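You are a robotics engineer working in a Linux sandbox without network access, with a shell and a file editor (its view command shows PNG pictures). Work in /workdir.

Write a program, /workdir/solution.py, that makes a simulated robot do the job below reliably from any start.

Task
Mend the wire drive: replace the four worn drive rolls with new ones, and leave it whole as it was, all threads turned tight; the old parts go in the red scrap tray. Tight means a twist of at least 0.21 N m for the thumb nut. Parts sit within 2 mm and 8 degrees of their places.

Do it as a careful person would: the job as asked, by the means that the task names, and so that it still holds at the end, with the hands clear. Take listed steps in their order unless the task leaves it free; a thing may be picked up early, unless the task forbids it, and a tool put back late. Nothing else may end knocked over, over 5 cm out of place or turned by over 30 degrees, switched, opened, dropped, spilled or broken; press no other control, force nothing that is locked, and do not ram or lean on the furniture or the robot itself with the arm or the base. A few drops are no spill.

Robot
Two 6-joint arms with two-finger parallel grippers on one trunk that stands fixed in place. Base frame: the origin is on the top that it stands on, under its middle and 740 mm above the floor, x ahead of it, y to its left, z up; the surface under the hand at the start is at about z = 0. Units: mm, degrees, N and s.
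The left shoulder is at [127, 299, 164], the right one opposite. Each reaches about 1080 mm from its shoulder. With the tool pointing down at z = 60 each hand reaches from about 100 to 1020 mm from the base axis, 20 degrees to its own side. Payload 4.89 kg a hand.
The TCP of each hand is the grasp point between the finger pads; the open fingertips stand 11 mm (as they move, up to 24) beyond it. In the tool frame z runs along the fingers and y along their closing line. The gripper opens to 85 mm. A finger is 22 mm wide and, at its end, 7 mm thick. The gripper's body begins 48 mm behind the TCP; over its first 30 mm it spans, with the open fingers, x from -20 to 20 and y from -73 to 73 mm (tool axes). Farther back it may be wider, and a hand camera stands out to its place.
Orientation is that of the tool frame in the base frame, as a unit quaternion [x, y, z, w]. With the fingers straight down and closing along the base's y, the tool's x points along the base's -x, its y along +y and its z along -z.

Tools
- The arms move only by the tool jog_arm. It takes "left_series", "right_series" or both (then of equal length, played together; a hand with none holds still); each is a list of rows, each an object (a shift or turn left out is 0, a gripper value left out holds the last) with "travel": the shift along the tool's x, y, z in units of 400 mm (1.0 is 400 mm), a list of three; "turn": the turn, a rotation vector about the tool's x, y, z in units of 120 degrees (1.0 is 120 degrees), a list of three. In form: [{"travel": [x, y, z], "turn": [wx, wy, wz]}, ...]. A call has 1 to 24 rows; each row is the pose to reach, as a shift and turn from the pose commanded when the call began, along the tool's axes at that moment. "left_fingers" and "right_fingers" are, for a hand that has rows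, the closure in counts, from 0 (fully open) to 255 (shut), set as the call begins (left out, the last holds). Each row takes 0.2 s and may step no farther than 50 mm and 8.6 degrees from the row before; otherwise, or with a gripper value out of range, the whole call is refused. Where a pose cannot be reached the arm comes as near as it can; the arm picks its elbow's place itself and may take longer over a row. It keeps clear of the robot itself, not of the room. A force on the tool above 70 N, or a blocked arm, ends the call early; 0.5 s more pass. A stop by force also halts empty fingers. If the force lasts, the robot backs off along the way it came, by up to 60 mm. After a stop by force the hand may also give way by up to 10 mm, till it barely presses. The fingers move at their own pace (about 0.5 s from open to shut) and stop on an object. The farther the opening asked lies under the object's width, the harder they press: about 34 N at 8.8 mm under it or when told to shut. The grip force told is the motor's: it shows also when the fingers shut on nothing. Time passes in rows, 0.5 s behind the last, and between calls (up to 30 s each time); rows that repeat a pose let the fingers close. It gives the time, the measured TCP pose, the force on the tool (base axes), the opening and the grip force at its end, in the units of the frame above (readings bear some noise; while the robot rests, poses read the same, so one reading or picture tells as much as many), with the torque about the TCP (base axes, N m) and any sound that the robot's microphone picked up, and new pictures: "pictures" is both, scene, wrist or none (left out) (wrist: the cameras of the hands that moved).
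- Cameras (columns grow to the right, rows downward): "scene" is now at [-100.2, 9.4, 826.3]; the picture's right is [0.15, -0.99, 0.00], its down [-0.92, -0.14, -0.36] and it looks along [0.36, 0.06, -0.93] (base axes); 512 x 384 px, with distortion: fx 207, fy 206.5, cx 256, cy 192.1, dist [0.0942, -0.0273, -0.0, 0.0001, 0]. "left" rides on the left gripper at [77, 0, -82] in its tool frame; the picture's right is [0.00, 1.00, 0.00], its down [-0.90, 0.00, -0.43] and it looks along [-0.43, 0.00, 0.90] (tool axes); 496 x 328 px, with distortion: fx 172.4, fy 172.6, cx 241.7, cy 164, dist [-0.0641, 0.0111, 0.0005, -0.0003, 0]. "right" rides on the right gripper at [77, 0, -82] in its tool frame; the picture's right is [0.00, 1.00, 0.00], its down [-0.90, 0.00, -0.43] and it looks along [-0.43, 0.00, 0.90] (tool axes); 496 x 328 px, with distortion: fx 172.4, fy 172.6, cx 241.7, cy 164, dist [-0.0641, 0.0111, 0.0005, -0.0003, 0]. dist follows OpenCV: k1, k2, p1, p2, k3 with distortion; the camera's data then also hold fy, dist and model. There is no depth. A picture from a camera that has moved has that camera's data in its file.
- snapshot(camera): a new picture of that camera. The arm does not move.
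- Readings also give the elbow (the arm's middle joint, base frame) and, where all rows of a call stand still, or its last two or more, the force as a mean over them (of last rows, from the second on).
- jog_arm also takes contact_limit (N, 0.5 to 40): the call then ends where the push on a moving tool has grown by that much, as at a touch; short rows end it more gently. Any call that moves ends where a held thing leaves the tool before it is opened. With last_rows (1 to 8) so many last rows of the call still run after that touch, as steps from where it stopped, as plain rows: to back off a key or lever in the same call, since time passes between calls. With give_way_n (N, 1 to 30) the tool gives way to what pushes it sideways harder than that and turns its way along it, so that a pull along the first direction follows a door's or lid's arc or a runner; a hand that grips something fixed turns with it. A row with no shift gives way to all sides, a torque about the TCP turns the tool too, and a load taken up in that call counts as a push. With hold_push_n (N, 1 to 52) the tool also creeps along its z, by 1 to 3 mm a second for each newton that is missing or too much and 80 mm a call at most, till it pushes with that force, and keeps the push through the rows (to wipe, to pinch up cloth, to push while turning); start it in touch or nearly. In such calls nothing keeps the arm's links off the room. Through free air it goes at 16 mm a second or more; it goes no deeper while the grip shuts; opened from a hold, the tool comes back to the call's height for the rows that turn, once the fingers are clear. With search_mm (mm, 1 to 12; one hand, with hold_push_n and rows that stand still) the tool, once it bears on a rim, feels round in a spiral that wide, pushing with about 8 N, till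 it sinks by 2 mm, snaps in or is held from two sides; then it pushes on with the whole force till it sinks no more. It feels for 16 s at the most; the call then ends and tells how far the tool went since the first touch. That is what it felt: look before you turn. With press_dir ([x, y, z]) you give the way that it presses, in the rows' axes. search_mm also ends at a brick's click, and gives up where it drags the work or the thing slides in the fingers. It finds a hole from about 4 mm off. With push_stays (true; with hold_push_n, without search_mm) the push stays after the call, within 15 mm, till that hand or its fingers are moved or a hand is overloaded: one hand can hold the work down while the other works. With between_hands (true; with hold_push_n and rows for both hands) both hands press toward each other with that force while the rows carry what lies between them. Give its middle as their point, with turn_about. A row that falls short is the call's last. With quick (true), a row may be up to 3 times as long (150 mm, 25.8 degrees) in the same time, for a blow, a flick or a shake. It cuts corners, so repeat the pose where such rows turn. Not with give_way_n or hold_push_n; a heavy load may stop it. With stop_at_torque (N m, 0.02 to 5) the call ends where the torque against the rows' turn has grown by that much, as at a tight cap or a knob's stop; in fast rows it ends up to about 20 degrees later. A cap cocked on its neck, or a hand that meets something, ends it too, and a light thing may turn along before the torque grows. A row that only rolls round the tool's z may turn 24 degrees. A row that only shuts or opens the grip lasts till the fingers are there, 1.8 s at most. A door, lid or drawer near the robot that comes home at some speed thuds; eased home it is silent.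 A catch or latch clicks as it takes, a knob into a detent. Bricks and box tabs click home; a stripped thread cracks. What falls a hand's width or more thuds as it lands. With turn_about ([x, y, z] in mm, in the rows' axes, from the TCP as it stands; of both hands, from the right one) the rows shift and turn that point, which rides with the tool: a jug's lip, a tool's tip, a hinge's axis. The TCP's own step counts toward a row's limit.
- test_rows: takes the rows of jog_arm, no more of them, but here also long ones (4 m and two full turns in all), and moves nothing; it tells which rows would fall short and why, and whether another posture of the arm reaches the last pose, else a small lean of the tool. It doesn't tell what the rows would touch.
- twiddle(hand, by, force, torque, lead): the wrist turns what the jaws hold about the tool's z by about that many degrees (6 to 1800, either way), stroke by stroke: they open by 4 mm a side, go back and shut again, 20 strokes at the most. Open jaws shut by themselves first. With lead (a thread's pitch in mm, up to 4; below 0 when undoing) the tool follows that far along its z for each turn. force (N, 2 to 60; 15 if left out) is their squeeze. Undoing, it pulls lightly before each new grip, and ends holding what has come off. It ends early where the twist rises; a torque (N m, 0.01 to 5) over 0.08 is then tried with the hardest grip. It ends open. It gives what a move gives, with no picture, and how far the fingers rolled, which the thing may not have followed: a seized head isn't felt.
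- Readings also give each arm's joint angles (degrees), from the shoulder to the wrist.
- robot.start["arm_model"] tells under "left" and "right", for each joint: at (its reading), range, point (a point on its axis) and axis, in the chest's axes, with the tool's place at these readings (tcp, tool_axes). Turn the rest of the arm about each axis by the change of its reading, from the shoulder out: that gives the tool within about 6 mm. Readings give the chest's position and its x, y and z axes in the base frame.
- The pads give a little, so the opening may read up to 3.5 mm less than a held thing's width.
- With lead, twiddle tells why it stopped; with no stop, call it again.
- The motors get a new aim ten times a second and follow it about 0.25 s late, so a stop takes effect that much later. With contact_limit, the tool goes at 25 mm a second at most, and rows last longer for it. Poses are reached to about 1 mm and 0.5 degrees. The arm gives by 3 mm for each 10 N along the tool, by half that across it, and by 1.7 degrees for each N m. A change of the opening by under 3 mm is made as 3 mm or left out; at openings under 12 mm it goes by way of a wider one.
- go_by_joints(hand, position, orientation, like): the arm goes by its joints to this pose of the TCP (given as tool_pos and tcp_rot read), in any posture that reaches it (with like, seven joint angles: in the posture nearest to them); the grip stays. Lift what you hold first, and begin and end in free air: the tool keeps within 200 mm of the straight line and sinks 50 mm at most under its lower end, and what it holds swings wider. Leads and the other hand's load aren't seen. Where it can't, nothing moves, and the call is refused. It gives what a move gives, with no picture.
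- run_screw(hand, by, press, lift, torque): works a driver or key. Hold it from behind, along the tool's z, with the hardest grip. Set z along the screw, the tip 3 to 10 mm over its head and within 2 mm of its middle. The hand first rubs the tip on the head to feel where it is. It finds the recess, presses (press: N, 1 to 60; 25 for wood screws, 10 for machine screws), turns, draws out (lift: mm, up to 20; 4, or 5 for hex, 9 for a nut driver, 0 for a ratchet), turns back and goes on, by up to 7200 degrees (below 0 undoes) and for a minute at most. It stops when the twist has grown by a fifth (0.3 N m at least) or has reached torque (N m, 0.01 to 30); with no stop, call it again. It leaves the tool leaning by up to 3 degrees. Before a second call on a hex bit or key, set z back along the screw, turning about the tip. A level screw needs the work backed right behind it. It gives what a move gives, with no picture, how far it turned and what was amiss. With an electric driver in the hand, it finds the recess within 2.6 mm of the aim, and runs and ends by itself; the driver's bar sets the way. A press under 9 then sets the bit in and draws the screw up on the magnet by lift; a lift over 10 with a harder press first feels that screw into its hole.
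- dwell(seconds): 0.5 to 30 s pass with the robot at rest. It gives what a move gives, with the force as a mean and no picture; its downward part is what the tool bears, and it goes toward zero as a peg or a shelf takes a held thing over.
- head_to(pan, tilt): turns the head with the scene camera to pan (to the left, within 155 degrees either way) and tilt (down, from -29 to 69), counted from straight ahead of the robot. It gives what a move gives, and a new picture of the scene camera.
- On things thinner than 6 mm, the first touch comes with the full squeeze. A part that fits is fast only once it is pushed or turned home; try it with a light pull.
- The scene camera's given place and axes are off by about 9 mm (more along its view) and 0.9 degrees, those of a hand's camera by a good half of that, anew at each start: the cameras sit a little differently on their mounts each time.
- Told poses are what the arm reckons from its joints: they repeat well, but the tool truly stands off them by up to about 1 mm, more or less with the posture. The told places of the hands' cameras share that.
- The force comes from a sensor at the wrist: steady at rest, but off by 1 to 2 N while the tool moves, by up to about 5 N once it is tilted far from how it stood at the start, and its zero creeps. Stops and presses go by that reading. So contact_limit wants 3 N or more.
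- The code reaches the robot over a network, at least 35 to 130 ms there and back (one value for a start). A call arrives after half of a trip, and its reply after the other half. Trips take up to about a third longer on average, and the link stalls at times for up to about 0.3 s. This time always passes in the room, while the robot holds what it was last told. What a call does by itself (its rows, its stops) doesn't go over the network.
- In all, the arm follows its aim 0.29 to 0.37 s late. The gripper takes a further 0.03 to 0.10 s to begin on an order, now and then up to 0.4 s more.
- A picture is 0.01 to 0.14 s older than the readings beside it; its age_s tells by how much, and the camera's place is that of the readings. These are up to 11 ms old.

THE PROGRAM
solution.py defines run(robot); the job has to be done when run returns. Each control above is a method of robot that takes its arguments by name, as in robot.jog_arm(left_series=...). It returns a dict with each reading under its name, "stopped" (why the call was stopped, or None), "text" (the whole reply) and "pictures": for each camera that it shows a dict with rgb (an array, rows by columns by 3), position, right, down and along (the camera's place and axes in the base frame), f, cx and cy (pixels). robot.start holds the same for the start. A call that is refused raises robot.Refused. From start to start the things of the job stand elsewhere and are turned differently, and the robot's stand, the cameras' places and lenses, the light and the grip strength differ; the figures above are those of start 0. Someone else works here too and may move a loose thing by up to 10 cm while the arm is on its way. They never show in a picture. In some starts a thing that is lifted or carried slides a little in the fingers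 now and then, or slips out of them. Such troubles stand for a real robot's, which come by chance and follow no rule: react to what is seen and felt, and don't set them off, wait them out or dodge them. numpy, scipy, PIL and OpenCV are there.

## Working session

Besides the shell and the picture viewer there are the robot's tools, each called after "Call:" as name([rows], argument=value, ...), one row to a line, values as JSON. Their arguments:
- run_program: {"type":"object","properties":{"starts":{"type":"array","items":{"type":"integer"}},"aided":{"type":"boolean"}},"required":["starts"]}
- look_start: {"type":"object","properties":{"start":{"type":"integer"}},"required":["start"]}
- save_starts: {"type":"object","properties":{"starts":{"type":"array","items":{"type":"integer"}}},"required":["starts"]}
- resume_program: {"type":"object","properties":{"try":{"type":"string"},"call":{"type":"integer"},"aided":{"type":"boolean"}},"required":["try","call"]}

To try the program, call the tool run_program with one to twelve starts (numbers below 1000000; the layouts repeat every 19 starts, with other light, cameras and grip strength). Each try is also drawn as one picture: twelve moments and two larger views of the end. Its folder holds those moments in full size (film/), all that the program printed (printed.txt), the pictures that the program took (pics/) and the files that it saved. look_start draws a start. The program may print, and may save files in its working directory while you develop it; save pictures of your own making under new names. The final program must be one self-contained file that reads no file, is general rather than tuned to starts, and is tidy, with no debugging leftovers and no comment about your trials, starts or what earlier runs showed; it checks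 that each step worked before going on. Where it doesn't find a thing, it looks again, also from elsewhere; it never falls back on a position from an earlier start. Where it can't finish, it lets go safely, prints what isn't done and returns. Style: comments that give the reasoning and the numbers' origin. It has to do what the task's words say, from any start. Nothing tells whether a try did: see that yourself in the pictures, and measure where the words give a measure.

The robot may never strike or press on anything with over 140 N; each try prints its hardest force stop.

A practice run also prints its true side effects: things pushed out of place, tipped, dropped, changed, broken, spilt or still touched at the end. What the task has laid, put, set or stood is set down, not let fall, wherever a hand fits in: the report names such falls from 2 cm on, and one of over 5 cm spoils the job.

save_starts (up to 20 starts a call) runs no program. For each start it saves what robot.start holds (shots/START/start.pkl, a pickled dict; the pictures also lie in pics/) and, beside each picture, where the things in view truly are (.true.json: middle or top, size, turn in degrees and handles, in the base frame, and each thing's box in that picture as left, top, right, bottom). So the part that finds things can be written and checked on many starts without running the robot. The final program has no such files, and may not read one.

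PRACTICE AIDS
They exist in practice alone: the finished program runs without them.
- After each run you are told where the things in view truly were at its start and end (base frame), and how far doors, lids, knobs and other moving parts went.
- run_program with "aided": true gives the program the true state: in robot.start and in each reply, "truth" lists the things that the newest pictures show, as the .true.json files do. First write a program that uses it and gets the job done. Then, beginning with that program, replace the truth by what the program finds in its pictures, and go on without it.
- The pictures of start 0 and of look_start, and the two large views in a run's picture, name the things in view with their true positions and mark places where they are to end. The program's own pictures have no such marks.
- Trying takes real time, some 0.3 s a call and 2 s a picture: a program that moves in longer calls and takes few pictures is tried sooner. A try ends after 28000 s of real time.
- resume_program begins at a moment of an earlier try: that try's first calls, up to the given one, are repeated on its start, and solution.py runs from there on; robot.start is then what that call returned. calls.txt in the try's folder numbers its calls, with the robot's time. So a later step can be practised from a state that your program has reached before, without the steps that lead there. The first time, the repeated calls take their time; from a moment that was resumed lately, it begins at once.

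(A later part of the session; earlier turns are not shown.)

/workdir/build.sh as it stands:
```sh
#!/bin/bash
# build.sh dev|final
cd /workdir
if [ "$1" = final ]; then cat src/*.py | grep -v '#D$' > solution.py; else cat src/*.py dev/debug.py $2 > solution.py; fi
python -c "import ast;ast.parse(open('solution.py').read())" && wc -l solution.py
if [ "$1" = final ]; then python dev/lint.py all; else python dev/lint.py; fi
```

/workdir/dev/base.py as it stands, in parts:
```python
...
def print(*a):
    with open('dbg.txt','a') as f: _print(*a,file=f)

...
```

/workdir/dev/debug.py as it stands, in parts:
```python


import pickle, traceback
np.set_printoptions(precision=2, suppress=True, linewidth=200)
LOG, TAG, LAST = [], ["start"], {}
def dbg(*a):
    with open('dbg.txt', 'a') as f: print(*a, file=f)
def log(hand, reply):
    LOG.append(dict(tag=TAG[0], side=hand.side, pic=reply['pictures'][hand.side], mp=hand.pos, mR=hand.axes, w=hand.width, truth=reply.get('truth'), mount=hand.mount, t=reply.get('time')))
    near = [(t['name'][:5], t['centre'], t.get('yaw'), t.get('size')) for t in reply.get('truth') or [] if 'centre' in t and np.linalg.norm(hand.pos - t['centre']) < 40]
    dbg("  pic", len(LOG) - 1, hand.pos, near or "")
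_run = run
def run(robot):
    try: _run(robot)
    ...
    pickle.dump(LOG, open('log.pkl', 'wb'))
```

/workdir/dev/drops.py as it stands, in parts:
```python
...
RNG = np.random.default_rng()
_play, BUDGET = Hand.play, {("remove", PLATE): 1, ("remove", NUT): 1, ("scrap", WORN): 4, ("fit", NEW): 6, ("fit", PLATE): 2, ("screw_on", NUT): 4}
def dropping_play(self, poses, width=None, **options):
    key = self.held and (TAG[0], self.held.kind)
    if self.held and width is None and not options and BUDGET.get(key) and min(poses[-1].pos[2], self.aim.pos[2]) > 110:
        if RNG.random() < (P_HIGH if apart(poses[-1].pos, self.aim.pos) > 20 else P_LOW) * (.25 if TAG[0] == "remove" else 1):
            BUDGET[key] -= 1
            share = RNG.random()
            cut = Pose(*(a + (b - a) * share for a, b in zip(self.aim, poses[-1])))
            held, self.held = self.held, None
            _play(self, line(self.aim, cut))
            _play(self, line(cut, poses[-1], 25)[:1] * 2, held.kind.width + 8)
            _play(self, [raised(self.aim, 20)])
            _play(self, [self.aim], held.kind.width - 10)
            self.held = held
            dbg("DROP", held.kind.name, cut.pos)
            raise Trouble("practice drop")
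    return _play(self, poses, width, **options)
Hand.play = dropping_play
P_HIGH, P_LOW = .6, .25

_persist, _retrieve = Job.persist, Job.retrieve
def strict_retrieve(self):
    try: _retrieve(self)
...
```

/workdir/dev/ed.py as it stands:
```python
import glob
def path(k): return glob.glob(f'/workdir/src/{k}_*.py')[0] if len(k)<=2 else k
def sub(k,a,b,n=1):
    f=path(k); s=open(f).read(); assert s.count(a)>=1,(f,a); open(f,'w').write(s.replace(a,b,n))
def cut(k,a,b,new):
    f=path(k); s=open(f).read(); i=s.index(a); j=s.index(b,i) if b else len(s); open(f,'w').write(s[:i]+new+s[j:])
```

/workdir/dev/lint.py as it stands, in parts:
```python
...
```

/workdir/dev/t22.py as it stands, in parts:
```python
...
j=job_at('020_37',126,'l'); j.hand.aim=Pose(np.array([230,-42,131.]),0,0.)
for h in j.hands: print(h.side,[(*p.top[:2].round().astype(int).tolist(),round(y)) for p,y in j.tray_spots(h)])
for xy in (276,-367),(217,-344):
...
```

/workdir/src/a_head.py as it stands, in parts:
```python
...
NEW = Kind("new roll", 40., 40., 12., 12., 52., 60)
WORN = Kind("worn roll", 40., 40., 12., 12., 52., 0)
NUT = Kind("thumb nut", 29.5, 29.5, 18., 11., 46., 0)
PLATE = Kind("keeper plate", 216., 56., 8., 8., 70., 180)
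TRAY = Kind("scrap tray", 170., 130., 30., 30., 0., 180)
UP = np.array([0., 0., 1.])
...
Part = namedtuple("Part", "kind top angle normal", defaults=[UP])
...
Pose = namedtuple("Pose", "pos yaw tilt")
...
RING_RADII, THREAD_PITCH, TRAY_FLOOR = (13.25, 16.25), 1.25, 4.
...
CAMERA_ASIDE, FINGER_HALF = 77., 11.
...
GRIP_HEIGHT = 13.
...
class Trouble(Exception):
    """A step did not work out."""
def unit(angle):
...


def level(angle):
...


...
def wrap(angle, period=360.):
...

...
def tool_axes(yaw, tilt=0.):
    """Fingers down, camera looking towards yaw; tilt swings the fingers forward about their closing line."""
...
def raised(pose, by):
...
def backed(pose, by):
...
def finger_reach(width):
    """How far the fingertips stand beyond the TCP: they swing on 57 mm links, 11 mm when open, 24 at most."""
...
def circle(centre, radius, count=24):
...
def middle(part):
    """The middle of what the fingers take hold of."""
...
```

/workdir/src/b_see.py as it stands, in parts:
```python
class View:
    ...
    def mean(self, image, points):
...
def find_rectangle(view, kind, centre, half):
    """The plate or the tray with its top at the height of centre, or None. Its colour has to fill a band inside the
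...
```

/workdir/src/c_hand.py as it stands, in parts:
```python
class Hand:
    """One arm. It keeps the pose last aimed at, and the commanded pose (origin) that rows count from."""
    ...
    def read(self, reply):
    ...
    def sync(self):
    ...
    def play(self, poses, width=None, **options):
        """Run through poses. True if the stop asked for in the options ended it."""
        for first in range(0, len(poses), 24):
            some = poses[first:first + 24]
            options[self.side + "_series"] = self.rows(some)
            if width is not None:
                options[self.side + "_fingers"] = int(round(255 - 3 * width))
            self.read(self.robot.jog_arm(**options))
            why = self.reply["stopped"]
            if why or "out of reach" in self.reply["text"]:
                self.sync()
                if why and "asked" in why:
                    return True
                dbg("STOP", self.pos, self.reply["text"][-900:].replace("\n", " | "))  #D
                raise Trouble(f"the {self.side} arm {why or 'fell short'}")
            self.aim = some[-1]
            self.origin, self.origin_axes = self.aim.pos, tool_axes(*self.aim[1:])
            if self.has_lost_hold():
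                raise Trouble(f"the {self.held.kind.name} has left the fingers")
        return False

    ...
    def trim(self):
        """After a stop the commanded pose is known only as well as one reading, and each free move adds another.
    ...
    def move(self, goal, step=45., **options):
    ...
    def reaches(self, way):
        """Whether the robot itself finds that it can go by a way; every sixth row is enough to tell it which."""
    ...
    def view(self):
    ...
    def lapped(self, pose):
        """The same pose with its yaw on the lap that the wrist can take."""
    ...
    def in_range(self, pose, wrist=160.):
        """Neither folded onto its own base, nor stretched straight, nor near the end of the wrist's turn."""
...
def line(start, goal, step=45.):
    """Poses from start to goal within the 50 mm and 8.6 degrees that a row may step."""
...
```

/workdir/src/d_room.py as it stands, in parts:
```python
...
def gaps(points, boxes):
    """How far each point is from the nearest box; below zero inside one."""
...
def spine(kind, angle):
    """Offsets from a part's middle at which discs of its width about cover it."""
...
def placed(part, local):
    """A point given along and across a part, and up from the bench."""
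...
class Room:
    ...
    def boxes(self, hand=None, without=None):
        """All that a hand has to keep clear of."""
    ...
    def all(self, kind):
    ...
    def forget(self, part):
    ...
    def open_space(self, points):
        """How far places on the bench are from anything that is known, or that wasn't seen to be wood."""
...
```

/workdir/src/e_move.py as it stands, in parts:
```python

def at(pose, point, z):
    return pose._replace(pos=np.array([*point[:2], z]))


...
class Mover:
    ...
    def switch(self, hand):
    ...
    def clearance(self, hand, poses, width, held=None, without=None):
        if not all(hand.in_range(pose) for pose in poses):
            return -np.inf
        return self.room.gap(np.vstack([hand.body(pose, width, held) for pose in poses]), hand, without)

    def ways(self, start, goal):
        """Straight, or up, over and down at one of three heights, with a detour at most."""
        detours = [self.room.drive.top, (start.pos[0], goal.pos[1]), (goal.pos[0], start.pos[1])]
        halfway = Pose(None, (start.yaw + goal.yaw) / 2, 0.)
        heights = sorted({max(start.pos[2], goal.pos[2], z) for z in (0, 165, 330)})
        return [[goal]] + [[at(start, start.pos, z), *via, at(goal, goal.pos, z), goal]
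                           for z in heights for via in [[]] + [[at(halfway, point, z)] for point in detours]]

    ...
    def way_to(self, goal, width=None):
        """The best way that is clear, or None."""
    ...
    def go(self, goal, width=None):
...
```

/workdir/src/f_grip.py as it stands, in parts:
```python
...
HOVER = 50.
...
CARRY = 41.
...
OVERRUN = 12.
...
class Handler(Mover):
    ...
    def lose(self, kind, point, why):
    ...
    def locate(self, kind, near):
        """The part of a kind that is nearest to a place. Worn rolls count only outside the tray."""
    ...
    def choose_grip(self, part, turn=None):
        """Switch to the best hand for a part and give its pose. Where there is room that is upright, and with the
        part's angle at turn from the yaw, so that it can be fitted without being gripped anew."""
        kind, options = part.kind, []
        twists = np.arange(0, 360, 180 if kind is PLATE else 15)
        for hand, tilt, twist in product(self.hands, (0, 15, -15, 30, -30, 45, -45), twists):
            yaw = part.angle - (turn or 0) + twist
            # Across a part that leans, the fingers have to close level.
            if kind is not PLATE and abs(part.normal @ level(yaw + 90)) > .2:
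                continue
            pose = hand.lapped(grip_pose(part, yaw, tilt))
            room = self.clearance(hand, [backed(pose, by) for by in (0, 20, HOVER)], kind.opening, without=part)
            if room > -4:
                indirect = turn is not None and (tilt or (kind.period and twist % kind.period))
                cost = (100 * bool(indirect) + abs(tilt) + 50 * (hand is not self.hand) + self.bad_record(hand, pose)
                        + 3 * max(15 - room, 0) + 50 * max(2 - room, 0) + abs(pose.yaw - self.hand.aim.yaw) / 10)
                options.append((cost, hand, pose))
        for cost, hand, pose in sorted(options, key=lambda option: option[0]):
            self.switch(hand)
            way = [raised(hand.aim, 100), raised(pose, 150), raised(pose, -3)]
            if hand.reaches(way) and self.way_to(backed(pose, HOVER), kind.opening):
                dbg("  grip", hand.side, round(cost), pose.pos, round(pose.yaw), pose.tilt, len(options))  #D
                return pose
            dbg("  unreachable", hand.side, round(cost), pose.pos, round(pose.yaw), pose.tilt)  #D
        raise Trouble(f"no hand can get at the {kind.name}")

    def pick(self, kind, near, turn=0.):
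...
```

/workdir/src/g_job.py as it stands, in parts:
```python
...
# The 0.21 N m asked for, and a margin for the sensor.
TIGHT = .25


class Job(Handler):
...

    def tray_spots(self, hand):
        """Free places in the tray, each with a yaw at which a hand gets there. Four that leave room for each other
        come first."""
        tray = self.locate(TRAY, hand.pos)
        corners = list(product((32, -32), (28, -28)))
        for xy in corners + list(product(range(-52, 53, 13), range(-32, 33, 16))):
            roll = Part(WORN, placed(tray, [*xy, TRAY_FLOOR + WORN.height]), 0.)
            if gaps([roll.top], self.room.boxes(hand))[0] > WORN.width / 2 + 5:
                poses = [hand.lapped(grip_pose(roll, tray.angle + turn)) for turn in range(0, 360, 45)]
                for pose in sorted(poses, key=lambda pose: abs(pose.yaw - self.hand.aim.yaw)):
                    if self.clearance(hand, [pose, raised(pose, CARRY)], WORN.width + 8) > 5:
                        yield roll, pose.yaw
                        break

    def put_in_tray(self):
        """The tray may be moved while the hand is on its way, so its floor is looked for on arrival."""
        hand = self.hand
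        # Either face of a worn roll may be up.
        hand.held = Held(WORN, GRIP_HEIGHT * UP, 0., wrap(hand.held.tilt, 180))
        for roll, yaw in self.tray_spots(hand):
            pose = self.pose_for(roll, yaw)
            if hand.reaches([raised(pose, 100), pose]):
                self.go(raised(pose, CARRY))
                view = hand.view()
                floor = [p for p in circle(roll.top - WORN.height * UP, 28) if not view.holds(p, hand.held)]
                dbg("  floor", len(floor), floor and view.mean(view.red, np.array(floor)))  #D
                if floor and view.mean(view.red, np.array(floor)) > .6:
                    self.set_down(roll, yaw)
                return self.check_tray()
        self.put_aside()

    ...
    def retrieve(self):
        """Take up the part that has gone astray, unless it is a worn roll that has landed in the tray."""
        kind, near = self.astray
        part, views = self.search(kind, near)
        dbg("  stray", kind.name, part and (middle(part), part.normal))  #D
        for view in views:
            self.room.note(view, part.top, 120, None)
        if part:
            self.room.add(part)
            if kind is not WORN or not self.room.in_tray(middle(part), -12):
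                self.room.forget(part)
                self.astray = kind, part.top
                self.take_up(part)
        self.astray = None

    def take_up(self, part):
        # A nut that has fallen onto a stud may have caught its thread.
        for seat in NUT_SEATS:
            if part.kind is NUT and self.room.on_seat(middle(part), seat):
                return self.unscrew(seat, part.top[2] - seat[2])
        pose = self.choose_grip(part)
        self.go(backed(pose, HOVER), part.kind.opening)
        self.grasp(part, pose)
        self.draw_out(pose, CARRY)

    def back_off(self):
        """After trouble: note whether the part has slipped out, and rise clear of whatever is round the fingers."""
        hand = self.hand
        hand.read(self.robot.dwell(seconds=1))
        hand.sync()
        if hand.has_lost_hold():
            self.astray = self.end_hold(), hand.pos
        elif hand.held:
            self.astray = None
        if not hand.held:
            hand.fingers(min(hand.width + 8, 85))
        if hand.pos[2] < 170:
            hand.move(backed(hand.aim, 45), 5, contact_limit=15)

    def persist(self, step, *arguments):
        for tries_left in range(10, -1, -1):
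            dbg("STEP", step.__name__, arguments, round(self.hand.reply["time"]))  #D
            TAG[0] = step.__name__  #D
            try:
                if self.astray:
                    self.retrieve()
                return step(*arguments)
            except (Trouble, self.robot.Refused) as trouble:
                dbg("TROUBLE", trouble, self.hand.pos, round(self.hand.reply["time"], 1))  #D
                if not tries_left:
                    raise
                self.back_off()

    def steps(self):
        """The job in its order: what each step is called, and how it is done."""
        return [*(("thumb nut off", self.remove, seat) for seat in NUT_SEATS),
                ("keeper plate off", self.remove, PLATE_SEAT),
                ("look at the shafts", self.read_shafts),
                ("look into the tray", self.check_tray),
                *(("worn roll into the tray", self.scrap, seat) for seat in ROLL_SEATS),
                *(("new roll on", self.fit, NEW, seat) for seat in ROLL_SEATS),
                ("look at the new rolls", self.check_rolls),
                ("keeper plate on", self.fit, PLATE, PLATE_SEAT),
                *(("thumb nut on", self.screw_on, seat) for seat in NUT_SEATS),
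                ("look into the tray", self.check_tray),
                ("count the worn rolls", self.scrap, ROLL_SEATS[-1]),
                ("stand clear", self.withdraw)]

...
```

```bash
cd /workdir && cat > dev/x_drag.py <<'E'

def run(robot):
    h = Hand(robot, "right")
    def drag(p, d, w, f):
        pose = Pose(np.array([*p, 8 + finger_reach(w)]), 0., 0.)
        h.move(at(pose, p, 140), width=w); h.trim(); h.move(raised(pose, 15)); h.trim()
        h.move(raised(pose, -5), 2, contact_limit=4)
        a = h.aim; b = a._replace(pos=a.pos + [*d, 0])
        h.play([a] * 3 + line(a, b, 3) + [b], hold_push_n=f); h.sync()
        print(w, f, a.pos - pose.pos, h.pos - b.pos, h.reply["right_ft_force"])
        h.move(raised(h.aim, 110))
        print(find_rectangle(h.view(), PLATE, np.array([*p, 8.]), 200)[1:3])
    drag((201, 120), (-25, 0), 50, 10)
    drag((185, 120), (-25, 0), 14, 5)
E
./build.sh dev dev/x_drag.py
```

```text
1712 solution.py
```

Call:
resume_program(try="020_start44", call=135)

```text
start 44: the program ran to its end; ended at 548 s after 12 calls; force stops 0; side effects: none; picture: runs/021_start44/film.png
truly, at the start (base frame, mm): new drive roll middle [296.0, 447.0, 6.0], turned 170.0 degrees; new drive roll middle [490.0, 385.0, 6.0], turned -150.0 degrees; new drive roll middle [335.0, 303.0, 6.0], turned -90.0 degrees; new drive roll middle [129.0, 166.0, 6.0], turned -122.0 degrees; keeper plate middle [300.0, 120.0, 91.0], turned -90.0 degrees; thumb nut middle [300.0, 212.0, 104.0], turned -90.0 degrees; thumb nut middle [300.0, 28.0, 104.0], turned -90.0 degrees; worn drive roll middle [279.0, 158.0, 80.0], turned -90.0 degrees; worn drive roll middle [279.0, 82.0, 80.0], turned -90.0 degrees; worn drive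 roll middle [320.0, 158.0, 80.0], turned -90.0 degrees; worn drive roll middle [320.0, 82.0, 80.0], turned -90.0 degrees; red scrap tray top [254.0, -97.0, 4.0], turned -78.0 degrees; leaflet middle [528.0, 110.0, 133.0], turned -87.0 degrees
truly, at the end (base frame, mm): new drive roll middle [296.0, 447.0, 6.0], turned 170.0 degrees; new drive roll middle [490.0, 385.0, 6.0], turned -150.0 degrees; new drive roll middle [335.0, 303.0, 6.0], turned -90.0 degrees; new drive roll middle [61.0, 220.0, 6.0], turned -123.0 degrees; keeper plate middle [154.0, 120.0, 4.0], turned -90.0 degrees; thumb nut middle [365.0, 385.0, 9.0], turned -89.0 degrees; thumb nut middle [125.0, 265.0, 9.0], turned -91.0 degrees; worn drive roll middle [280.0, 158.0, 80.0], turned -90.0 degrees; worn drive roll middle [280.0, 82.0, 80.0], turned -90.0 degrees; worn drive roll middle [320.0, 158.0, 80.0], turned -90.0 degrees; worn drive roll middle [320.0, 82.0, 80.0], turned -90.0 degrees; red scrap tray top [254.0, -97.0, 4.0], turned -78.0 degrees; red scrap tray middle [254.0, -97.0, 15.0], turned -78.0 degrees; leaflet middle [528.0, 110.0, 133.0], turned -87.0 degrees; stop pin middle [290.0, -274.0, 30.0], turned 90.0 degrees; thick washer middle [227.0, -290.0, 4.0], turned 90.0 degrees
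50 10 [ 0.1  -0.3  -0.06] [2.4 0.7 0.1] [4.0, 0.8, 8.4]
(array([180., 120.,   8.]), np.float64(90.0))
14 5 [ 0.1   0.3  -0.18] [0.7 0.2 0.2] [2.0, -0.8, 4.3]
(array([158., 120.,   8.]), np.float64(90.0))
```

```bash
cd /workdir && cat > /tmp/e.py <<'E'
import sys; sys.path.insert(0,'dev')
from ed import *
sub('f','''        raise Trouble(f"no hand can get at the {kind.name}")
''','''        self.room.forget(part)
        raise self.lose(kind, part.top, "lies where no hand gets round it")

    def drag(self, part):
        """Press on a part with nearly shut fingers and draw it into the open: the pads hold better than the bench."""
        kind, room, width, options = part.kind, self.room, part.kind.length / 4, []

        def space(shift):
            spaces = [room.open_space(middle(part) + spine(kind, part.angle) + shift * t) for t in (.25, .5, .75, 1)]
            return np.mean(spaces) + np.min(spaces, 1).mean()

        shift = max((60 * level(angle) for angle in range(0, 360, 30)), key=space)
        touch = middle(part) + np.interp(abs(part.normal[2]), [0, .5], [kind.width, kind.rim]) / 2 * UP
        for hand, tilt, yaw in product(self.hands, (0, 20, -20, 40, -40), part.angle + np.arange(0, 360, 30)):
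            tip = tool_axes(yaw, tilt) @ [FINGER_HALF * np.sign(tilt), 0, finger_reach(width)]
            start, end = (hand.lapped(Pose(touch - tip + shift * t, yaw, tilt)) for t in (.15, 1))
            spare = self.clearance(hand, [backed(start, HOVER), start, end], width)
            if spare > -2 and abs(end.yaw - start.yaw) < 1:
                options.append((abs(tilt) + 30 * (hand is not self.hand) - 5 * min(spare, 12), hand, start, end))
        for _, hand, start, end in sorted(options, key=lambda option: option[0]):
            self.switch(hand)
            if hand.reaches([raised(start, 150), start, end]) and self.way_to(backed(start, HOVER), width):
                self.go(backed(start, HOVER), width)
                if hand.move(backed(start, -OVERRUN), 3, contact_limit=4):
                    dbg("  drag", hand.pos - start.pos, shift, round(start.yaw), start.tilt)  #D
                    hand.move(at(hand.aim, end.pos, hand.pos[2]), 3, hold_push_n=7, contact_limit=25)
                    hand.sync()
                return
''')
sub('g','''        pose = self.choose_grip(part)
        self.go(backed''','''        try:
            pose = self.choose_grip(part)
        except Trouble:
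            if middle(part)[2] < 15 + part.kind.length / 4:
                self.drag(part)
            raise
        self.go(backed''')
cut('g','    def persist(self','    def steps','''    def persist(self, step, *arguments):
        for attempt in range(1, ATTEMPTS + 1):
            dbg("STEP", step.__name__, arguments, round(self.hand.reply["time"]))  #D
            TAG[0] = step.__name__  #D
            try:
                if attempt > 1:
                    self.back_off()
                if self.astray:
                    self.retrieve()
                return step(*arguments)
            except (Trouble, self.robot.Refused) as trouble:
                print(f"Try {attempt}: {trouble}.")
                dbg("TROUBLE", trouble, self.hand.pos, round(self.hand.reply["time"], 1))  #D
                if attempt == ATTEMPTS:
                    raise

''')
sub('g','''TIGHT = .25
''','''TIGHT = .25
ATTEMPTS = 12
''')
sub('c','''                raise Trouble(f"the {self.side} arm {why or 'fell short'}")''','''                raise Trouble(f"the {self.side} arm " + (why or "fell short").split(";")[0])''')
sub('e','''        if not all(hand.in_range(pose) for pose in poses):
''','''        """The least room at some poses, from each of which the hand also has to be able to rise over the drive."""
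        if not all(hand.in_range(pose) and hand.in_range(at(pose, pose.pos, OVER_DRIVE)) for pose in poses):
''')
sub('e','(0, 165, 330)','(0, OVER_DRIVE, OVER_LEAFLET)')
sub('e','def at(pose, point, z):','''# Heights of the TCP at which a held part clears these.
OVER_DRIVE, OVER_LEAFLET = 165., 330.


def at(pose, point, z):''')
cut('g','    def tray_spots','    def put_in_tray','''    def tray_spots(self, hand):
        """Free places in the tray, each with a yaw at which a hand gets there. Four that leave room for each other
        come first. Close to its own base the hand has to lean, and sets the roll down edge first."""
        tray = self.locate(TRAY, hand.pos)
        corners, others = product((32, -32), (28, -28)), product(range(-52, 53, 13), range(-32, 33, 16))
        for tilt, xy in [*product((0, 12, -12, 24, -24), corners), *product((0, 20, -20), others)]:
            top = placed(tray, [*xy, TRAY_FLOOR + unit(abs(tilt)) @ [WORN.height, WORN.width / 2]])
            if gaps([top * [1, 1, 0]], self.room.boxes(hand))[0] < WORN.width / 2 + 5:
                continue
            for yaw in sorted(tray.angle + np.arange(0, 360, 45), key=lambda yaw: abs(wrap(yaw - self.hand.aim.yaw))):
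                pose = hand.lapped(backed(Pose(top, yaw, tilt), GRIP_HEIGHT))
                if self.clearance(hand, [pose, raised(pose, CARRY)], WORN.width + 8) > 5:
                    yield Part(WORN, top, 0., -tool_axes(yaw, tilt)[:, 2]), pose.yaw

''')
sub('g','''                floor = [p for p in circle(roll.top - WORN.height * UP, 28) if''','''                floor = [p for p in circle([*roll.top[:2], TRAY_FLOOR], 28) if''')
open('dev/drops.py','w').write(open('dev/drops.py').read()) if 0 else None
cut('dev/drops.py','\n_persist, _retrieve',None,'\n')
sub('dev/drops.py','{("remove", PLATE): 1, ("remove", NUT): 1, ("scrap", WORN): 4, ("fit", NEW): 6, ("fit", PLATE): 2, ("screw_on", NUT): 4}','{("remove", PLATE): 1, ("remove", NUT): 0, ("scrap", WORN): 1, ("fit", NEW): 1, ("fit", PLATE): 1, ("screw_on", NUT): 1}')
sub('dev/drops.py',' * (.25 if TAG[0] == "remove" else 1)','')
sub('dev/drops.py','P_HIGH, P_LOW = .6, .25','P_HIGH, P_LOW = .6, .1')
sub('dev/debug.py','_run = run\n','''_print = print
def print(*a, **k):
    if k or not str(a[0]).startswith("Try "): _print(*[x[:90] if isinstance(x, str) and not k and len(a) > 1 else x for x in a], **k)
_run = run
''')
E
python /tmp/e.py; ./build.sh dev dev/drops.py; sed -i 's/for p,y in j.tray_spots(h)\])/+(round(lean(p,y)),) for p,y in j.tray_spots(h)][:8])/' dev/t22.py; OMP_NUM_THREADS=1 python dev/t22.py | grep "^left\|^right"
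```

```text
1764 solution.py
left [(219, -338, -115, 12), (277, -365, -115, 12), (219, -338, 65, -12), (277, -365, 65, -12), (219, -338, -115, 24), (277, -365, -115, 24), (219, -338, 65, -24), (277, -365, 65, -24)]
right [(277, -365, -115, 12), (277, -365, 65, -12), (219, -338, -115, 24), (277, -365, -115, 24), (219, -338, 65, -24), (277, -365, 65, -24), (282, -371, -115, 20), (270, -366, -115, 20)]
```

Call:
run_program(starts=[18,37,0,1,2,4,6,8,10,12,14,16], aided=true)

```text
start 18: the program ran to its end; ended at 1721 s after 840 calls; force stops 0; side effects: none; picture: runs/022_start18/film.png
truly, at the start (base frame, mm): new drive roll middle [293.0, 262.0, 6.0], turned -63.0 degrees; new drive roll middle [402.0, 180.0, 6.0], turned 146.0 degrees; new drive roll middle [142.0, 169.0, 6.0], turned -30.0 degrees; new drive roll middle [251.0, 187.0, 6.0], turned -16.0 degrees; keeper plate middle [250.0, -80.0, 91.0], turned -90.0 degrees; thumb nut middle [250.0, 12.0, 104.0], turned -90.0 degrees; thumb nut middle [250.0, -172.0, 104.0], turned -90.0 degrees; worn drive roll middle [230.0, -42.0, 80.0], turned -90.0 degrees; worn drive roll middle [230.0, -118.0, 80.0], turned -90.0 degrees; red scrap tray top [260.0, -326.0, 4.0], turned -113.0 degrees; leaflet middle [547.0, -111.0, 133.0], turned -90.0 degrees; corner block middle [432.0, -505.0, 22.0], turned -90.0 degrees; corner block middle [327.0, -505.0, 22.0], turned -90.0 degrees; corner block middle [432.0, -610.0, 22.0], turned -90.0 degrees; red scrap tray middle [260.0, -326.0, 15.0], turned -113.0 degrees; corner block middle [327.0, -610.0, 22.0], turned -90.0 degrees
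truly, at the end (base frame, mm): new drive roll middle [270.0, -42.0, 80.0], turned -89.0 degrees; new drive roll middle [229.0, -42.0, 80.0], turned 151.0 degrees; new drive roll middle [229.0, -118.0, 80.0], turned -29.0 degrees; new drive roll middle [270.0, -118.0, 80.0], turned -28.0 degrees; keeper plate middle [250.0, -79.0, 91.0], turned -90.0 degrees; thumb nut middle [250.0, 12.0, 104.0], turned -111.0 degrees; thumb nut middle [250.0, -172.0, 104.0], turned -47.0 degrees; worn drive roll middle [276.0, -367.0, 10.0], turned 155.0 degrees; worn drive roll middle [301.0, -314.0, 10.0], turned -25.0 degrees; worn drive roll middle [218.0, -342.0, 10.0], turned 155.0 degrees; worn drive roll middle [243.0, -289.0, 10.0], turned 155.0 degrees; red scrap tray top [260.0, -326.0, 4.0], turned -113.0 degrees; leaflet middle [547.0, -111.0, 133.0], turned -90.0 degrees
Done.

start 37: the program ran to its end; ended at 3705 s after 2452 calls; force stops 0; side effects: none; picture: runs/022_start37/film.png
truly, at the start (base frame, mm): new drive roll middle [293.0, 262.0, 6.0], turned -63.0 degrees; new drive roll middle [402.0, 180.0, 6.0], turned 146.0 degrees; new drive roll middle [142.0, 169.0, 6.0], turned -30.0 degrees; new drive roll middle [251.0, 187.0, 6.0], turned -16.0 degrees; keeper plate middle [250.0, -80.0, 91.0], turned -90.0 degrees; thumb nut middle [250.0, 12.0, 104.0], turned -90.0 degrees; thumb nut middle [250.0, -172.0, 104.0], turned -90.0 degrees; worn drive roll middle [229.0, -42.0, 80.0], turned -90.0 degrees; worn drive roll middle [229.0, -118.0, 80.0], turned -90.0 degrees; red scrap tray top [260.0, -326.0, 4.0], turned -113.0 degrees; leaflet middle [547.0, -111.0, 133.0], turned -90.0 degrees; corner block middle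 [432.0, -505.0, 22.0], turned -90.0 degrees; corner block middle [327.0, -505.0, 22.0], turned -90.0 degrees; corner block middle [432.0, -610.0, 22.0], turned -90.0 degrees
truly, at the end (base frame, mm): new drive roll middle [271.0, -42.0, 80.0], turned -89.0 degrees; new drive roll middle [229.0, -42.0, 80.0], turned 149.0 degrees; new drive roll middle [230.0, -118.0, 80.0], turned -32.0 degrees; new drive roll middle [271.0, -118.0, 80.0], turned -29.0 degrees; keeper plate middle [250.0, -80.0, 91.0], turned -90.0 degrees; thumb nut middle [250.0, 12.0, 104.0], turned -161.0 degrees; thumb nut middle [250.0, -172.0, 104.0], turned -31.0 degrees; worn drive roll middle [275.0, -366.0, 10.0], turned 155.0 degrees; worn drive roll middle [303.0, -314.0, 10.0], turned -39.0 degrees; worn drive roll middle [216.0, -341.0, 10.0], turned 155.0 degrees; worn drive roll middle [241.0, -288.0, 10.0], turned 155.0 degrees; red scrap tray top [260.0, -326.0, 4.0], turned -113.0 degrees; leaflet middle [547.0, -111.0, 133.0], turned -90.0 degrees
Done.

start 0: the program ran to its end; ended at 2440 s after 1720 calls; force stops 0; side effects: none; picture: runs/022_start0/film.png
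truly, at the start (base frame, mm): new drive roll middle [197.0, 342.0, 6.0], turned -4.0 degrees; new drive roll middle [107.0, 124.0, 6.0], turned -97.0 degrees; new drive roll middle [297.0, 377.0, 6.0], turned -66.0 degrees; new drive roll middle [141.0, 250.0, 6.0], turned -27.0 degrees; keeper plate middle [250.0, 120.0, 91.0], turned -90.0 degrees; thumb nut middle [250.0, 212.0, 104.0], turned -90.0 degrees; thumb nut middle [250.0, 28.0, 104.0], turned -90.0 degrees; worn drive roll middle [229.0, 158.0, 80.0], turned -90.0 degrees; worn drive roll middle [229.0, 82.0, 80.0], turned -90.0 degrees; worn drive roll middle [270.0, 158.0, 80.0], turned -90.0 degrees; worn drive roll middle [270.0, 82.0, 80.0], turned -90.0 degrees; red scrap tray top [183.0, -111.0, 4.0], turned -93.0 degrees; leaflet middle [516.0, 205.0, 133.0], turned -95.0 degrees; red scrap tray middle [183.0, -111.0, 15.0], turned -93.0 degrees
truly, at the end (base frame, mm): new drive roll middle [230.0, 158.0, 80.0], turned 30.0 degrees; new drive roll middle [230.0, 82.0, 80.0], turned 90.0 degrees; keeper plate middle [250.0, 120.0, 91.0], turned -90.0 degrees; thumb nut middle [425.0, -94.0, 9.0], turned -89.0 degrees; thumb nut middle [359.0, -235.0, 15.0], turned 143.0 degrees; worn drive roll middle [211.0, -142.0, 10.0], turned -5.0 degrees; worn drive roll middle [154.0, -138.0, 10.0], turned 122.0 degrees; worn drive roll middle [217.0, -87.0, 10.0], turned -5.0 degrees; worn drive roll middle [153.0, -81.0, 10.0], turned -5.0 degrees; red scrap tray top [183.0, -111.0, 4.0], turned -93.0 degrees; leaflet middle [516.0, 205.0, 133.0], turned -95.0 degrees
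Stopped: the fingers met something on their way round the thumb nut. Not done: thumb nut on, thumb nut on, look into the tray, count the worn rolls, stand clear

start 1: the program ran to its end; ended at 6410 s after 4790 calls; force stops 0; side effects: none; picture: runs/022_start1/film.png
truly, at the start (base frame, mm): new drive roll middle [275.0, 242.0, 6.0], turned 112.0 degrees; new drive roll middle [108.0, 80.0, 6.0], turned 176.0 degrees; new drive roll middle [197.0, 337.0, 6.0], turned 61.0 degrees; new drive roll middle [370.0, 340.0, 6.0], turned 108.0 degrees; keeper plate middle [250.0, 70.0, 91.0], turned -90.0 degrees; thumb nut middle [250.0, 162.0, 104.0], turned -90.0 degrees; thumb nut middle [250.0, -22.0, 104.0], turned -90.0 degrees; worn drive roll middle [229.0, 108.0, 80.0], turned -90.0 degrees; worn drive roll middle [229.0, 32.0, 80.0], turned -90.0 degrees; worn drive roll middle [270.0, 108.0, 80.0], turned -90.0 degrees; worn drive roll middle [270.0, 32.0, 80.0], turned -90.0 degrees; red scrap tray top [199.0, -157.0, 4.0], turned -56.0 degrees; leaflet middle [553.0, 18.0, 133.0], turned -98.0 degrees; red scrap tray middle [199.0, -157.0, 15.0], turned -56.0 degrees
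truly, at the end (base frame, mm): new drive roll middle [271.0, 32.0, 80.0], turned 29.0 degrees; new drive roll middle [229.0, 32.0, 80.0], turned 150.0 degrees; new drive roll middle [293.0, -10.0, 68.0], turned 52.0 degrees; new drive roll middle [370.0, 340.0, 6.0], turned 108.0 degrees; keeper plate middle [440.0, 295.0, 4.0], turned -105.0 degrees; thumb nut middle [110.0, 265.0, 9.0], turned -45.0 degrees; thumb nut middle [80.0, 191.0, 9.0], turned -91.0 degrees; worn drive roll middle [155.0, -153.0, 10.0], turned -145.0 degrees; worn drive roll middle [208.0, -117.0, 10.0], turned -146.0 degrees; worn drive roll middle [188.0, -200.0, 10.0], turned -145.0 degrees; worn drive roll middle [239.0, -162.0, 10.0], turned -141.0 degrees; red scrap tray top [199.0, -157.0, 4.0], turned -56.0 degrees; leaflet middle [553.0, 18.0, 133.0], turned -98.0 degrees; red scrap tray middle [199.0, -157.0, 15.0], turned -56.0 degrees
Stopped: the fingers met something on their way round the new roll. Not done: new roll on, new roll on, look at the new rolls, keeper plate on, thumb nut on, thumb nut

start 2: the program ran to its end; ended at 1679 s after 827 calls; force stops 0; side effects: none; picture: runs/022_start2/film.png
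truly, at the start (base frame, mm): new drive roll middle [198.0, 262.0, 6.0], turned -127.0 degrees; new drive roll middle [450.0, 327.0, 6.0], turned 68.0 degrees; new drive roll middle [287.0, 304.0, 6.0], turned -165.0 degrees; new drive roll middle [179.0, 159.0, 6.0], turned 89.0 degrees; keeper plate middle [300.0, 70.0, 91.0], turned -90.0 degrees; thumb nut middle [300.0, 162.0, 104.0], turned -90.0 degrees; thumb nut middle [300.0, -22.0, 104.0], turned -90.0 degrees; worn drive roll middle [279.0, 108.0, 80.0], turned -90.0 degrees; worn drive roll middle [279.0, 32.0, 80.0], turned -90.0 degrees; worn drive roll middle [320.0, 108.0, 80.0], turned -90.0 degrees; worn drive roll middle [320.0, 32.0, 80.0], turned -90.0 degrees; red scrap tray top [307.0, -184.0, 4.0], turned -109.0 degrees; leaflet middle [563.0, 4.0, 133.0], turned -85.0 degrees; red scrap tray middle [307.0, -184.0, 15.0], turned -109.0 degrees
truly, at the end (base frame, mm): new drive roll middle [320.0, 32.0, 80.0], turned -151.0 degrees; new drive roll middle [320.0, 108.0, 80.0], turned 151.0 degrees; new drive roll middle [279.0, 108.0, 80.0], turned -150.0 degrees; new drive roll middle [279.0, 32.0, 80.0], turned 89.0 degrees; keeper plate middle [300.0, 70.0, 91.0], turned -90.0 degrees; thumb nut middle [300.0, 162.0, 104.0], turned -91.0 degrees; thumb nut middle [300.0, -22.0, 104.0], turned -58.0 degrees; worn drive roll middle [328.0, -222.0, 10.0], turned -16.0 degrees; worn drive roll middle [267.0, -200.0, 10.0], turned -20.0 degrees; worn drive roll middle [346.0, -170.0, 10.0], turned -20.0 degrees; worn drive roll middle [286.0, -148.0, 10.0], turned -24.0 degrees; red scrap tray top [307.0, -184.0, 4.0], turned -109.0 degrees; leaflet middle [563.0, 4.0, 133.0], turned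 -85.0 degrees; red scrap tray middle [307.0, -184.0, 15.0], turned -109.0 degrees
Done.

start 4: the program ran to its end; ended at 1672 s after 754 calls; force stops 0; side effects: wd worn3 was dropped, not set down; picture: runs/022_start4/film.png
truly, at the start (base frame, mm): new drive roll middle [197.0, -86.0, 6.0], turned 125.0 degrees; new drive roll middle [147.0, 252.0, 6.0], turned -21.0 degrees; new drive roll middle [285.0, 220.0, 6.0], turned 169.0 degrees; new drive roll middle [135.0, -14.0, 6.0], turned 65.0 degrees; keeper plate middle [300.0, -30.0, 91.0], turned -90.0 degrees; thumb nut middle [300.0, 62.0, 104.0], turned -90.0 degrees; thumb nut middle [300.0, -122.0, 104.0], turned -90.0 degrees; worn drive roll middle [279.0, 8.0, 80.0], turned -90.0 degrees; worn drive roll middle [280.0, -68.0, 80.0], turned -90.0 degrees; red scrap tray top [341.0, -280.0, 4.0], turned -76.0 degrees; leaflet middle [584.0, -109.0, 133.0], turned -92.0 degrees; corner block middle [482.0, -455.0, 22.0], turned -90.0 degrees; corner block middle [377.0, -455.0, 22.0], turned -90.0 degrees; corner block middle [482.0, -560.0, 22.0], turned -90.0 degrees; red scrap tray middle [341.0, -280.0, 15.0], turned -76.0 degrees; stop pin middle [290.0, -424.0, 30.0], turned 90.0 degrees
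truly, at the end (base frame, mm): new drive roll middle [280.0, -68.0, 80.0], turned 150.0 degrees; new drive roll middle [320.0, 8.0, 80.0], turned -30.0 degrees; new drive roll middle [279.0, 8.0, 80.0], turned 150.0 degrees; new drive roll middle [320.0, -68.0, 80.0], turned 91.0 degrees; keeper plate middle [300.0, -30.0, 91.0], turned -90.0 degrees; thumb nut middle [300.0, 62.0, 104.0], turned 123.0 degrees; thumb nut middle [300.0, -122.0, 104.0], turned -31.0 degrees; worn drive roll middle [379.0, -294.0, 10.0], turned -165.0 degrees; worn drive roll middle [367.0, -243.0, 10.0], turned -165.0 degrees; worn drive roll middle [303.0, -263.0, 10.0], turned -165.0 degrees; worn drive roll middle [365.0, -248.0, 22.0], turned -148.0 degrees; red scrap tray top [342.0, -280.0, 4.0], turned -76.0 degrees; leaflet middle [584.0, -109.0, 133.0], turned -92.0 degrees; red scrap tray middle [342.0, -280.0, 15.0], turned -76.0 degrees
Done.

start 6: the program ran to its end; ended at 584 s after 149 calls; force stops 0; side effects: none; picture: runs/022_start6/film.png
truly, at the start (base frame, mm): new drive roll middle [296.0, 447.0, 6.0], turned 170.0 degrees; new drive roll middle [490.0, 385.0, 6.0], turned -150.0 degrees; new drive roll middle [335.0, 303.0, 6.0], turned -90.0 degrees; new drive roll middle [129.0, 166.0, 6.0], turned -122.0 degrees; keeper plate middle [300.0, 120.0, 91.0], turned -90.0 degrees; thumb nut middle [300.0, 212.0, 104.0], turned -90.0 degrees; thumb nut middle [300.0, 28.0, 104.0], turned -90.0 degrees; worn drive roll middle [279.0, 158.0, 80.0], turned -90.0 degrees; worn drive roll middle [279.0, 82.0, 80.0], turned -90.0 degrees; worn drive roll middle [320.0, 158.0, 80.0], turned -90.0 degrees; worn drive roll middle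 [320.0, 82.0, 80.0], turned -90.0 degrees; red scrap tray top [254.0, -97.0, 4.0], turned -78.0 degrees; leaflet middle [528.0, 110.0, 133.0], turned -87.0 degrees; red scrap tray middle [254.0, -97.0, 15.0], turned -78.0 degrees; stop pin middle [290.0, -274.0, 30.0], turned 90.0 degrees
truly, at the end (base frame, mm): new drive roll middle [296.0, 447.0, 6.0], turned 170.0 degrees; new drive roll middle [490.0, 385.0, 6.0], turned -150.0 degrees; new drive roll middle [335.0, 303.0, 6.0], turned -90.0 degrees; new drive roll middle [129.0, 166.0, 6.0], turned -122.0 degrees; keeper plate middle [300.0, 120.0, 91.0], turned -90.0 degrees; thumb nut middle [365.0, 385.0, 9.0], turned -102.0 degrees; thumb nut middle [125.0, 265.0, 9.0], turned -90.0 degrees; worn drive roll middle [279.0, 158.0, 80.0], turned -90.0 degrees; worn drive roll middle [279.0, 82.0, 80.0], turned -90.0 degrees; worn drive roll middle [320.0, 158.0, 80.0], turned -90.0 degrees; worn drive roll middle [320.0, 82.0, 80.0], turned -90.0 degrees; red scrap tray top [254.0, -97.0, 4.0], turned -78.0 degrees; leaflet middle [528.0, 110.0, 133.0], turned -87.0 degrees; red scrap tray middle [254.0, -97.0, 15.0], turned -78.0 degrees; stop pin middle [290.0, -274.0, 30.0], turned 90.0 degrees; corner block middle [377.0, -305.0, 22.0], turned -90.0 degrees
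Stopped: there is no free spot for the keeper plate. Not done: keeper plate off, look at the shafts, look into the tray, worn roll into the tray, worn ro

start 8: the program ran to its end; ended at 2260 s after 1232 calls; force stops 0; side effects: none; picture: runs/022_start8/film.png
truly, at the start (base frame, mm): new drive roll middle [185.0, 72.0, 6.0], turned 50.0 degrees; new drive roll middle [385.0, 386.0, 6.0], turned -116.0 degrees; new drive roll middle [384.0, 301.0, 6.0], turned -105.0 degrees; new drive roll middle [146.0, 151.0, 6.0], turned -98.0 degrees; keeper plate middle [300.0, 120.0, 91.0], turned -90.0 degrees; thumb nut middle [300.0, 212.0, 104.0], turned -90.0 degrees; thumb nut middle [300.0, 28.0, 104.0], turned -90.0 degrees; worn drive roll middle [279.0, 158.0, 80.0], turned -90.0 degrees; worn drive roll middle [279.0, 82.0, 80.0], turned -90.0 degrees; worn drive roll middle [320.0, 158.0, 80.0], turned -90.0 degrees; worn drive roll middle [320.0, 82.0, 80.0], turned -90.0 degrees; red scrap tray top [302.0, -94.0, 4.0], turned -98.0 degrees; leaflet middle [571.0, 0.0, 133.0], turned -94.0 degrees; red scrap tray middle [302.0, -94.0, 15.0], turned -98.0 degrees; stop pin middle [290.0, -274.0, 30.0], turned 90.0 degrees
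truly, at the end (base frame, mm): new drive roll middle [280.0, 82.0, 80.0], turned 152.0 degrees; new drive roll middle [321.0, 158.0, 80.0], turned -87.0 degrees; new drive roll middle [280.0, 158.0, 80.0], turned -92.0 degrees; new drive roll middle [320.0, 82.0, 80.0], turned -91.0 degrees; keeper plate middle [300.0, 120.0, 91.0], turned -90.0 degrees; thumb nut middle [300.0, 212.0, 104.0], turned -78.0 degrees; thumb nut middle [300.0, 28.0, 104.0], turned 163.0 degrees; worn drive roll middle [329.0, -128.0, 10.0], turned -23.0 degrees; worn drive roll middle [266.0, -115.0, 10.0], turned 3.0 degrees; worn drive roll middle [338.0, -73.0, 10.0], turned -9.0 degrees; worn drive roll middle [275.0, -61.0, 10.0], turned -9.0 degrees; red scrap tray top [302.0, -95.0, 4.0], turned -97.0 degrees; leaflet middle [571.0, 0.0, 133.0], turned -94.0 degrees; red scrap tray middle [302.0, -95.0, 15.0], turned -97.0 degrees; stop pin middle [290.0, -274.0, 30.0], turned 90.0 degrees; corner block middle [377.0, -305.0, 22.0], turned -90.0 degrees
Done.

start 10: the program ran to its end; ended at 4603 s after 3347 calls; force stops 0; side effects: none; picture: runs/022_start10/film.png
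truly, at the start (base frame, mm): new drive roll middle [199.0, 80.0, 6.0], turned -41.0 degrees; new drive roll middle [96.0, 251.0, 6.0], turned -46.0 degrees; new drive roll middle [323.0, 367.0, 6.0], turned 45.0 degrees; new drive roll middle [462.0, 157.0, 6.0], turned -119.0 degrees; keeper plate middle [300.0, 70.0, 91.0], turned -90.0 degrees; thumb nut middle [300.0, 162.0, 104.0], turned -90.0 degrees; thumb nut middle [300.0, -22.0, 104.0], turned -90.0 degrees; worn drive roll middle [279.0, 108.0, 80.0], turned -90.0 degrees; worn drive roll middle [279.0, 32.0, 80.0], turned -90.0 degrees; worn drive roll middle [320.0, 108.0, 80.0], turned -90.0 degrees; worn drive roll middle [320.0, 32.0, 80.0], turned -90.0 degrees; red scrap tray top [282.0, -153.0, 4.0], turned -82.0 degrees; leaflet middle [615.0, 118.0, 133.0], turned -93.0 degrees; corner block middle [482.0, -355.0, 22.0], turned -90.0 degrees; red scrap tray middle [282.0, -153.0, 15.0], turned -82.0 degrees
truly, at the end (base frame, mm): 
Stopped: the fingers did not close on the new roll. Not done: new roll on, new roll on, new roll on, new roll on, look at the new rolls, keeper plate on

start 12: the program ran to its end; ended at 2038 s after 1244 calls; force stops 0; side effects: none; picture: runs/022_start12/film.png
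truly, at the start (base frame, mm): new drive roll middle [195.0, 337.0, 6.0], turned 30.0 degrees; new drive roll middle [370.0, 318.0, 6.0], turned -104.0 degrees; new drive roll middle [292.0, 282.0, 6.0], turned 80.0 degrees; new drive roll middle [114.0, 82.0, 6.0], turned -23.0 degrees; keeper plate middle [250.0, 70.0, 91.0], turned -90.0 degrees; thumb nut middle [250.0, 162.0, 104.0], turned -90.0 degrees; thumb nut middle [250.0, -22.0, 104.0], turned -90.0 degrees; worn drive roll middle [229.0, 108.0, 80.0], turned -90.0 degrees; worn drive roll middle [229.0, 32.0, 80.0], turned -90.0 degrees; worn drive roll middle [270.0, 108.0, 80.0], turned -90.0 degrees; worn drive roll middle [270.0, 32.0, 80.0], turned -90.0 degrees; red scrap tray top [204.0, -170.0, 4.0], turned -100.0 degrees; leaflet middle [547.0, 177.0, 133.0], turned -98.0 degrees; red scrap tray middle [204.0, -170.0, 15.0], turned -100.0 degrees
truly, at the end (base frame, mm): new drive roll middle [230.0, 108.0, 80.0], turned 89.0 degrees; new drive roll middle [270.0, 108.0, 80.0], turned -90.0 degrees; new drive roll middle [270.0, 32.0, 80.0], turned 26.0 degrees; new drive roll middle [230.0, 32.0, 80.0], turned -30.0 degrees; keeper plate middle [306.0, 64.0, 73.0], turned -90.0 degrees; thumb nut middle [80.0, 191.0, 9.0], turned -45.0 degrees; thumb nut middle [397.0, -174.0, 9.0], turned -133.0 degrees; worn drive roll middle [258.0, -178.0, 10.0], turned 180.0 degrees; worn drive roll middle [322.0, -179.0, 10.0], turned 180.0 degrees; worn drive roll middle [259.0, -233.0, 10.0], turned -180.0 degrees; worn drive roll middle [322.0, -233.0, 10.0], turned 175.0 degrees; red scrap tray top [290.0, -206.0, 4.0], turned -91.0 degrees; red scrap tray middle [290.0, -206.0, 15.0],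 turned -91.0 degrees
Stopped: the keeper plate lies where no hand gets round it. Not done: keeper plate on, thumb nut on, thumb nut on, look into the tray, count the worn rolls, sta

start 14: the program ran to its end; ended at 1701 s after 809 calls; force stops 0; side effects: none; picture: runs/022_start14/film.png
truly, at the start (base frame, mm): new drive roll middle [147.0, 232.0, 6.0], turned -168.0 degrees; new drive roll middle [386.0, 301.0, 6.0], turned 144.0 degrees; new drive roll middle [499.0, 265.0, 6.0], turned -46.0 degrees; keeper plate middle [300.0, 70.0, 91.0], turned -90.0 degrees; thumb nut middle [300.0, 162.0, 104.0], turned -90.0 degrees; thumb nut middle [300.0, -22.0, 104.0], turned -90.0 degrees; worn drive roll middle [279.0, 108.0, 80.0], turned -90.0 degrees; worn drive roll middle [279.0, 32.0, 80.0], turned -90.0 degrees; worn drive roll middle [320.0, 108.0, 80.0], turned -90.0 degrees; worn drive roll middle [320.0, 32.0, 80.0], turned -90.0 degrees; red scrap tray top [260.0, -192.0, 4.0], turned -74.0 degrees; leaflet middle [627.0, 3.0, 133.0], turned -88.0 degrees; corner block middle [482.0, -355.0, 22.0], turned -90.0 degrees; corner block middle [377.0, -355.0, 22.0], turned -90.0 degrees; red scrap tray middle [260.0, -192.0, 15.0], turned -74.0 degrees
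truly, at the end (base frame, mm): new drive roll middle [280.0, 32.0, 80.0], turned -29.0 degrees; new drive roll middle [279.0, 108.0, 80.0], turned 152.0 degrees; new drive roll middle [320.0, 32.0, 80.0], turned -148.0 degrees; new drive roll middle [320.0, 108.0, 80.0], turned 29.0 degrees; keeper plate middle [300.0, 70.0, 91.0], turned -90.0 degrees; thumb nut middle [300.0, 162.0, 104.0], turned -138.0 degrees; thumb nut middle [300.0, -22.0, 104.0], turned -20.0 degrees; worn drive roll middle [221.0, -173.0, 10.0], turned -165.0 degrees; worn drive roll middle [283.0, -157.0, 10.0], turned -165.0 degrees; worn drive roll middle [235.0, -226.0, 10.0], turned -165.0 degrees; worn drive roll middle [298.0, -213.0, 10.0], turned -169.0 degrees; red scrap tray top [260.0, -192.0, 4.0], turned -74.0 degrees; leaflet middle [627.0, 3.0, 133.0], turned -88.0 degrees; red scrap tray middle [260.0, -192.0, 15.0], turned -74.0 degrees
Done.

start 16: the program ran to its end; ended at 5497 s after 3225 calls; force stops 0; side effects: none; picture: runs/022_start16/film.png
truly, at the start (base frame, mm): new drive roll middle [435.0, 352.0, 6.0], turned -33.0 degrees; new drive roll middle [271.0, 245.0, 6.0], turned -165.0 degrees; new drive roll middle [382.0, 210.0, 6.0], turned 175.0 degrees; new drive roll middle [192.0, 241.0, 6.0], turned -36.0 degrees; keeper plate middle [300.0, 20.0, 91.0], turned -90.0 degrees; thumb nut middle [300.0, 112.0, 104.0], turned -90.0 degrees; thumb nut middle [300.0, -72.0, 104.0], turned -90.0 degrees; worn drive roll middle [279.0, 58.0, 80.0], turned -90.0 degrees; worn drive roll middle [279.0, -18.0, 80.0], turned -90.0 degrees; worn drive roll middle [320.0, 58.0, 80.0], turned -90.0 degrees; worn drive roll middle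 [320.0, -18.0, 80.0], turned -90.0 degrees; red scrap tray top [197.0, -208.0, 4.0], turned -65.0 degrees; leaflet middle [604.0, 28.0, 133.0], turned -91.0 degrees; corner block middle [482.0, -405.0, 22.0], turned -90.0 degrees; corner block middle [377.0, -405.0, 22.0], turned -90.0 degrees; corner block middle [482.0, -510.0, 22.0], turned -90.0 degrees
truly, at the end (base frame, mm): new drive roll middle [279.0, 58.0, 80.0], turned -30.0 degrees; new drive roll middle [280.0, -18.0, 80.0], turned 149.0 degrees; new drive roll middle [320.0, 58.0, 80.0], turned -149.0 degrees; new drive roll middle [321.0, -18.0, 80.0], turned -29.0 degrees; keeper plate middle [300.0, 20.0, 91.0], turned -90.0 degrees; thumb nut middle [125.0, 175.0, 9.0], turned -89.0 degrees; thumb nut middle [300.0, -72.0, 111.0], turned 178.0 degrees; worn drive roll middle [156.0, -197.0, 10.0], turned -155.0 degrees; worn drive roll middle [213.0, -169.0, 10.0], turned -155.0 degrees; worn drive roll middle [181.0, -250.0, 10.0], turned -155.0 degrees; worn drive roll middle [237.0, -217.0, 10.0], turned -36.0 degrees; red scrap tray top [197.0, -208.0, 4.0], turned -65.0 degrees; leaflet middle [636.0, 36.0, 133.0], turned -82.0 degrees
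Stopped: the thumb nut does not come off. Not done: thumb nut on, thumb nut on, look into the tray, count the worn rolls, stand clear
```

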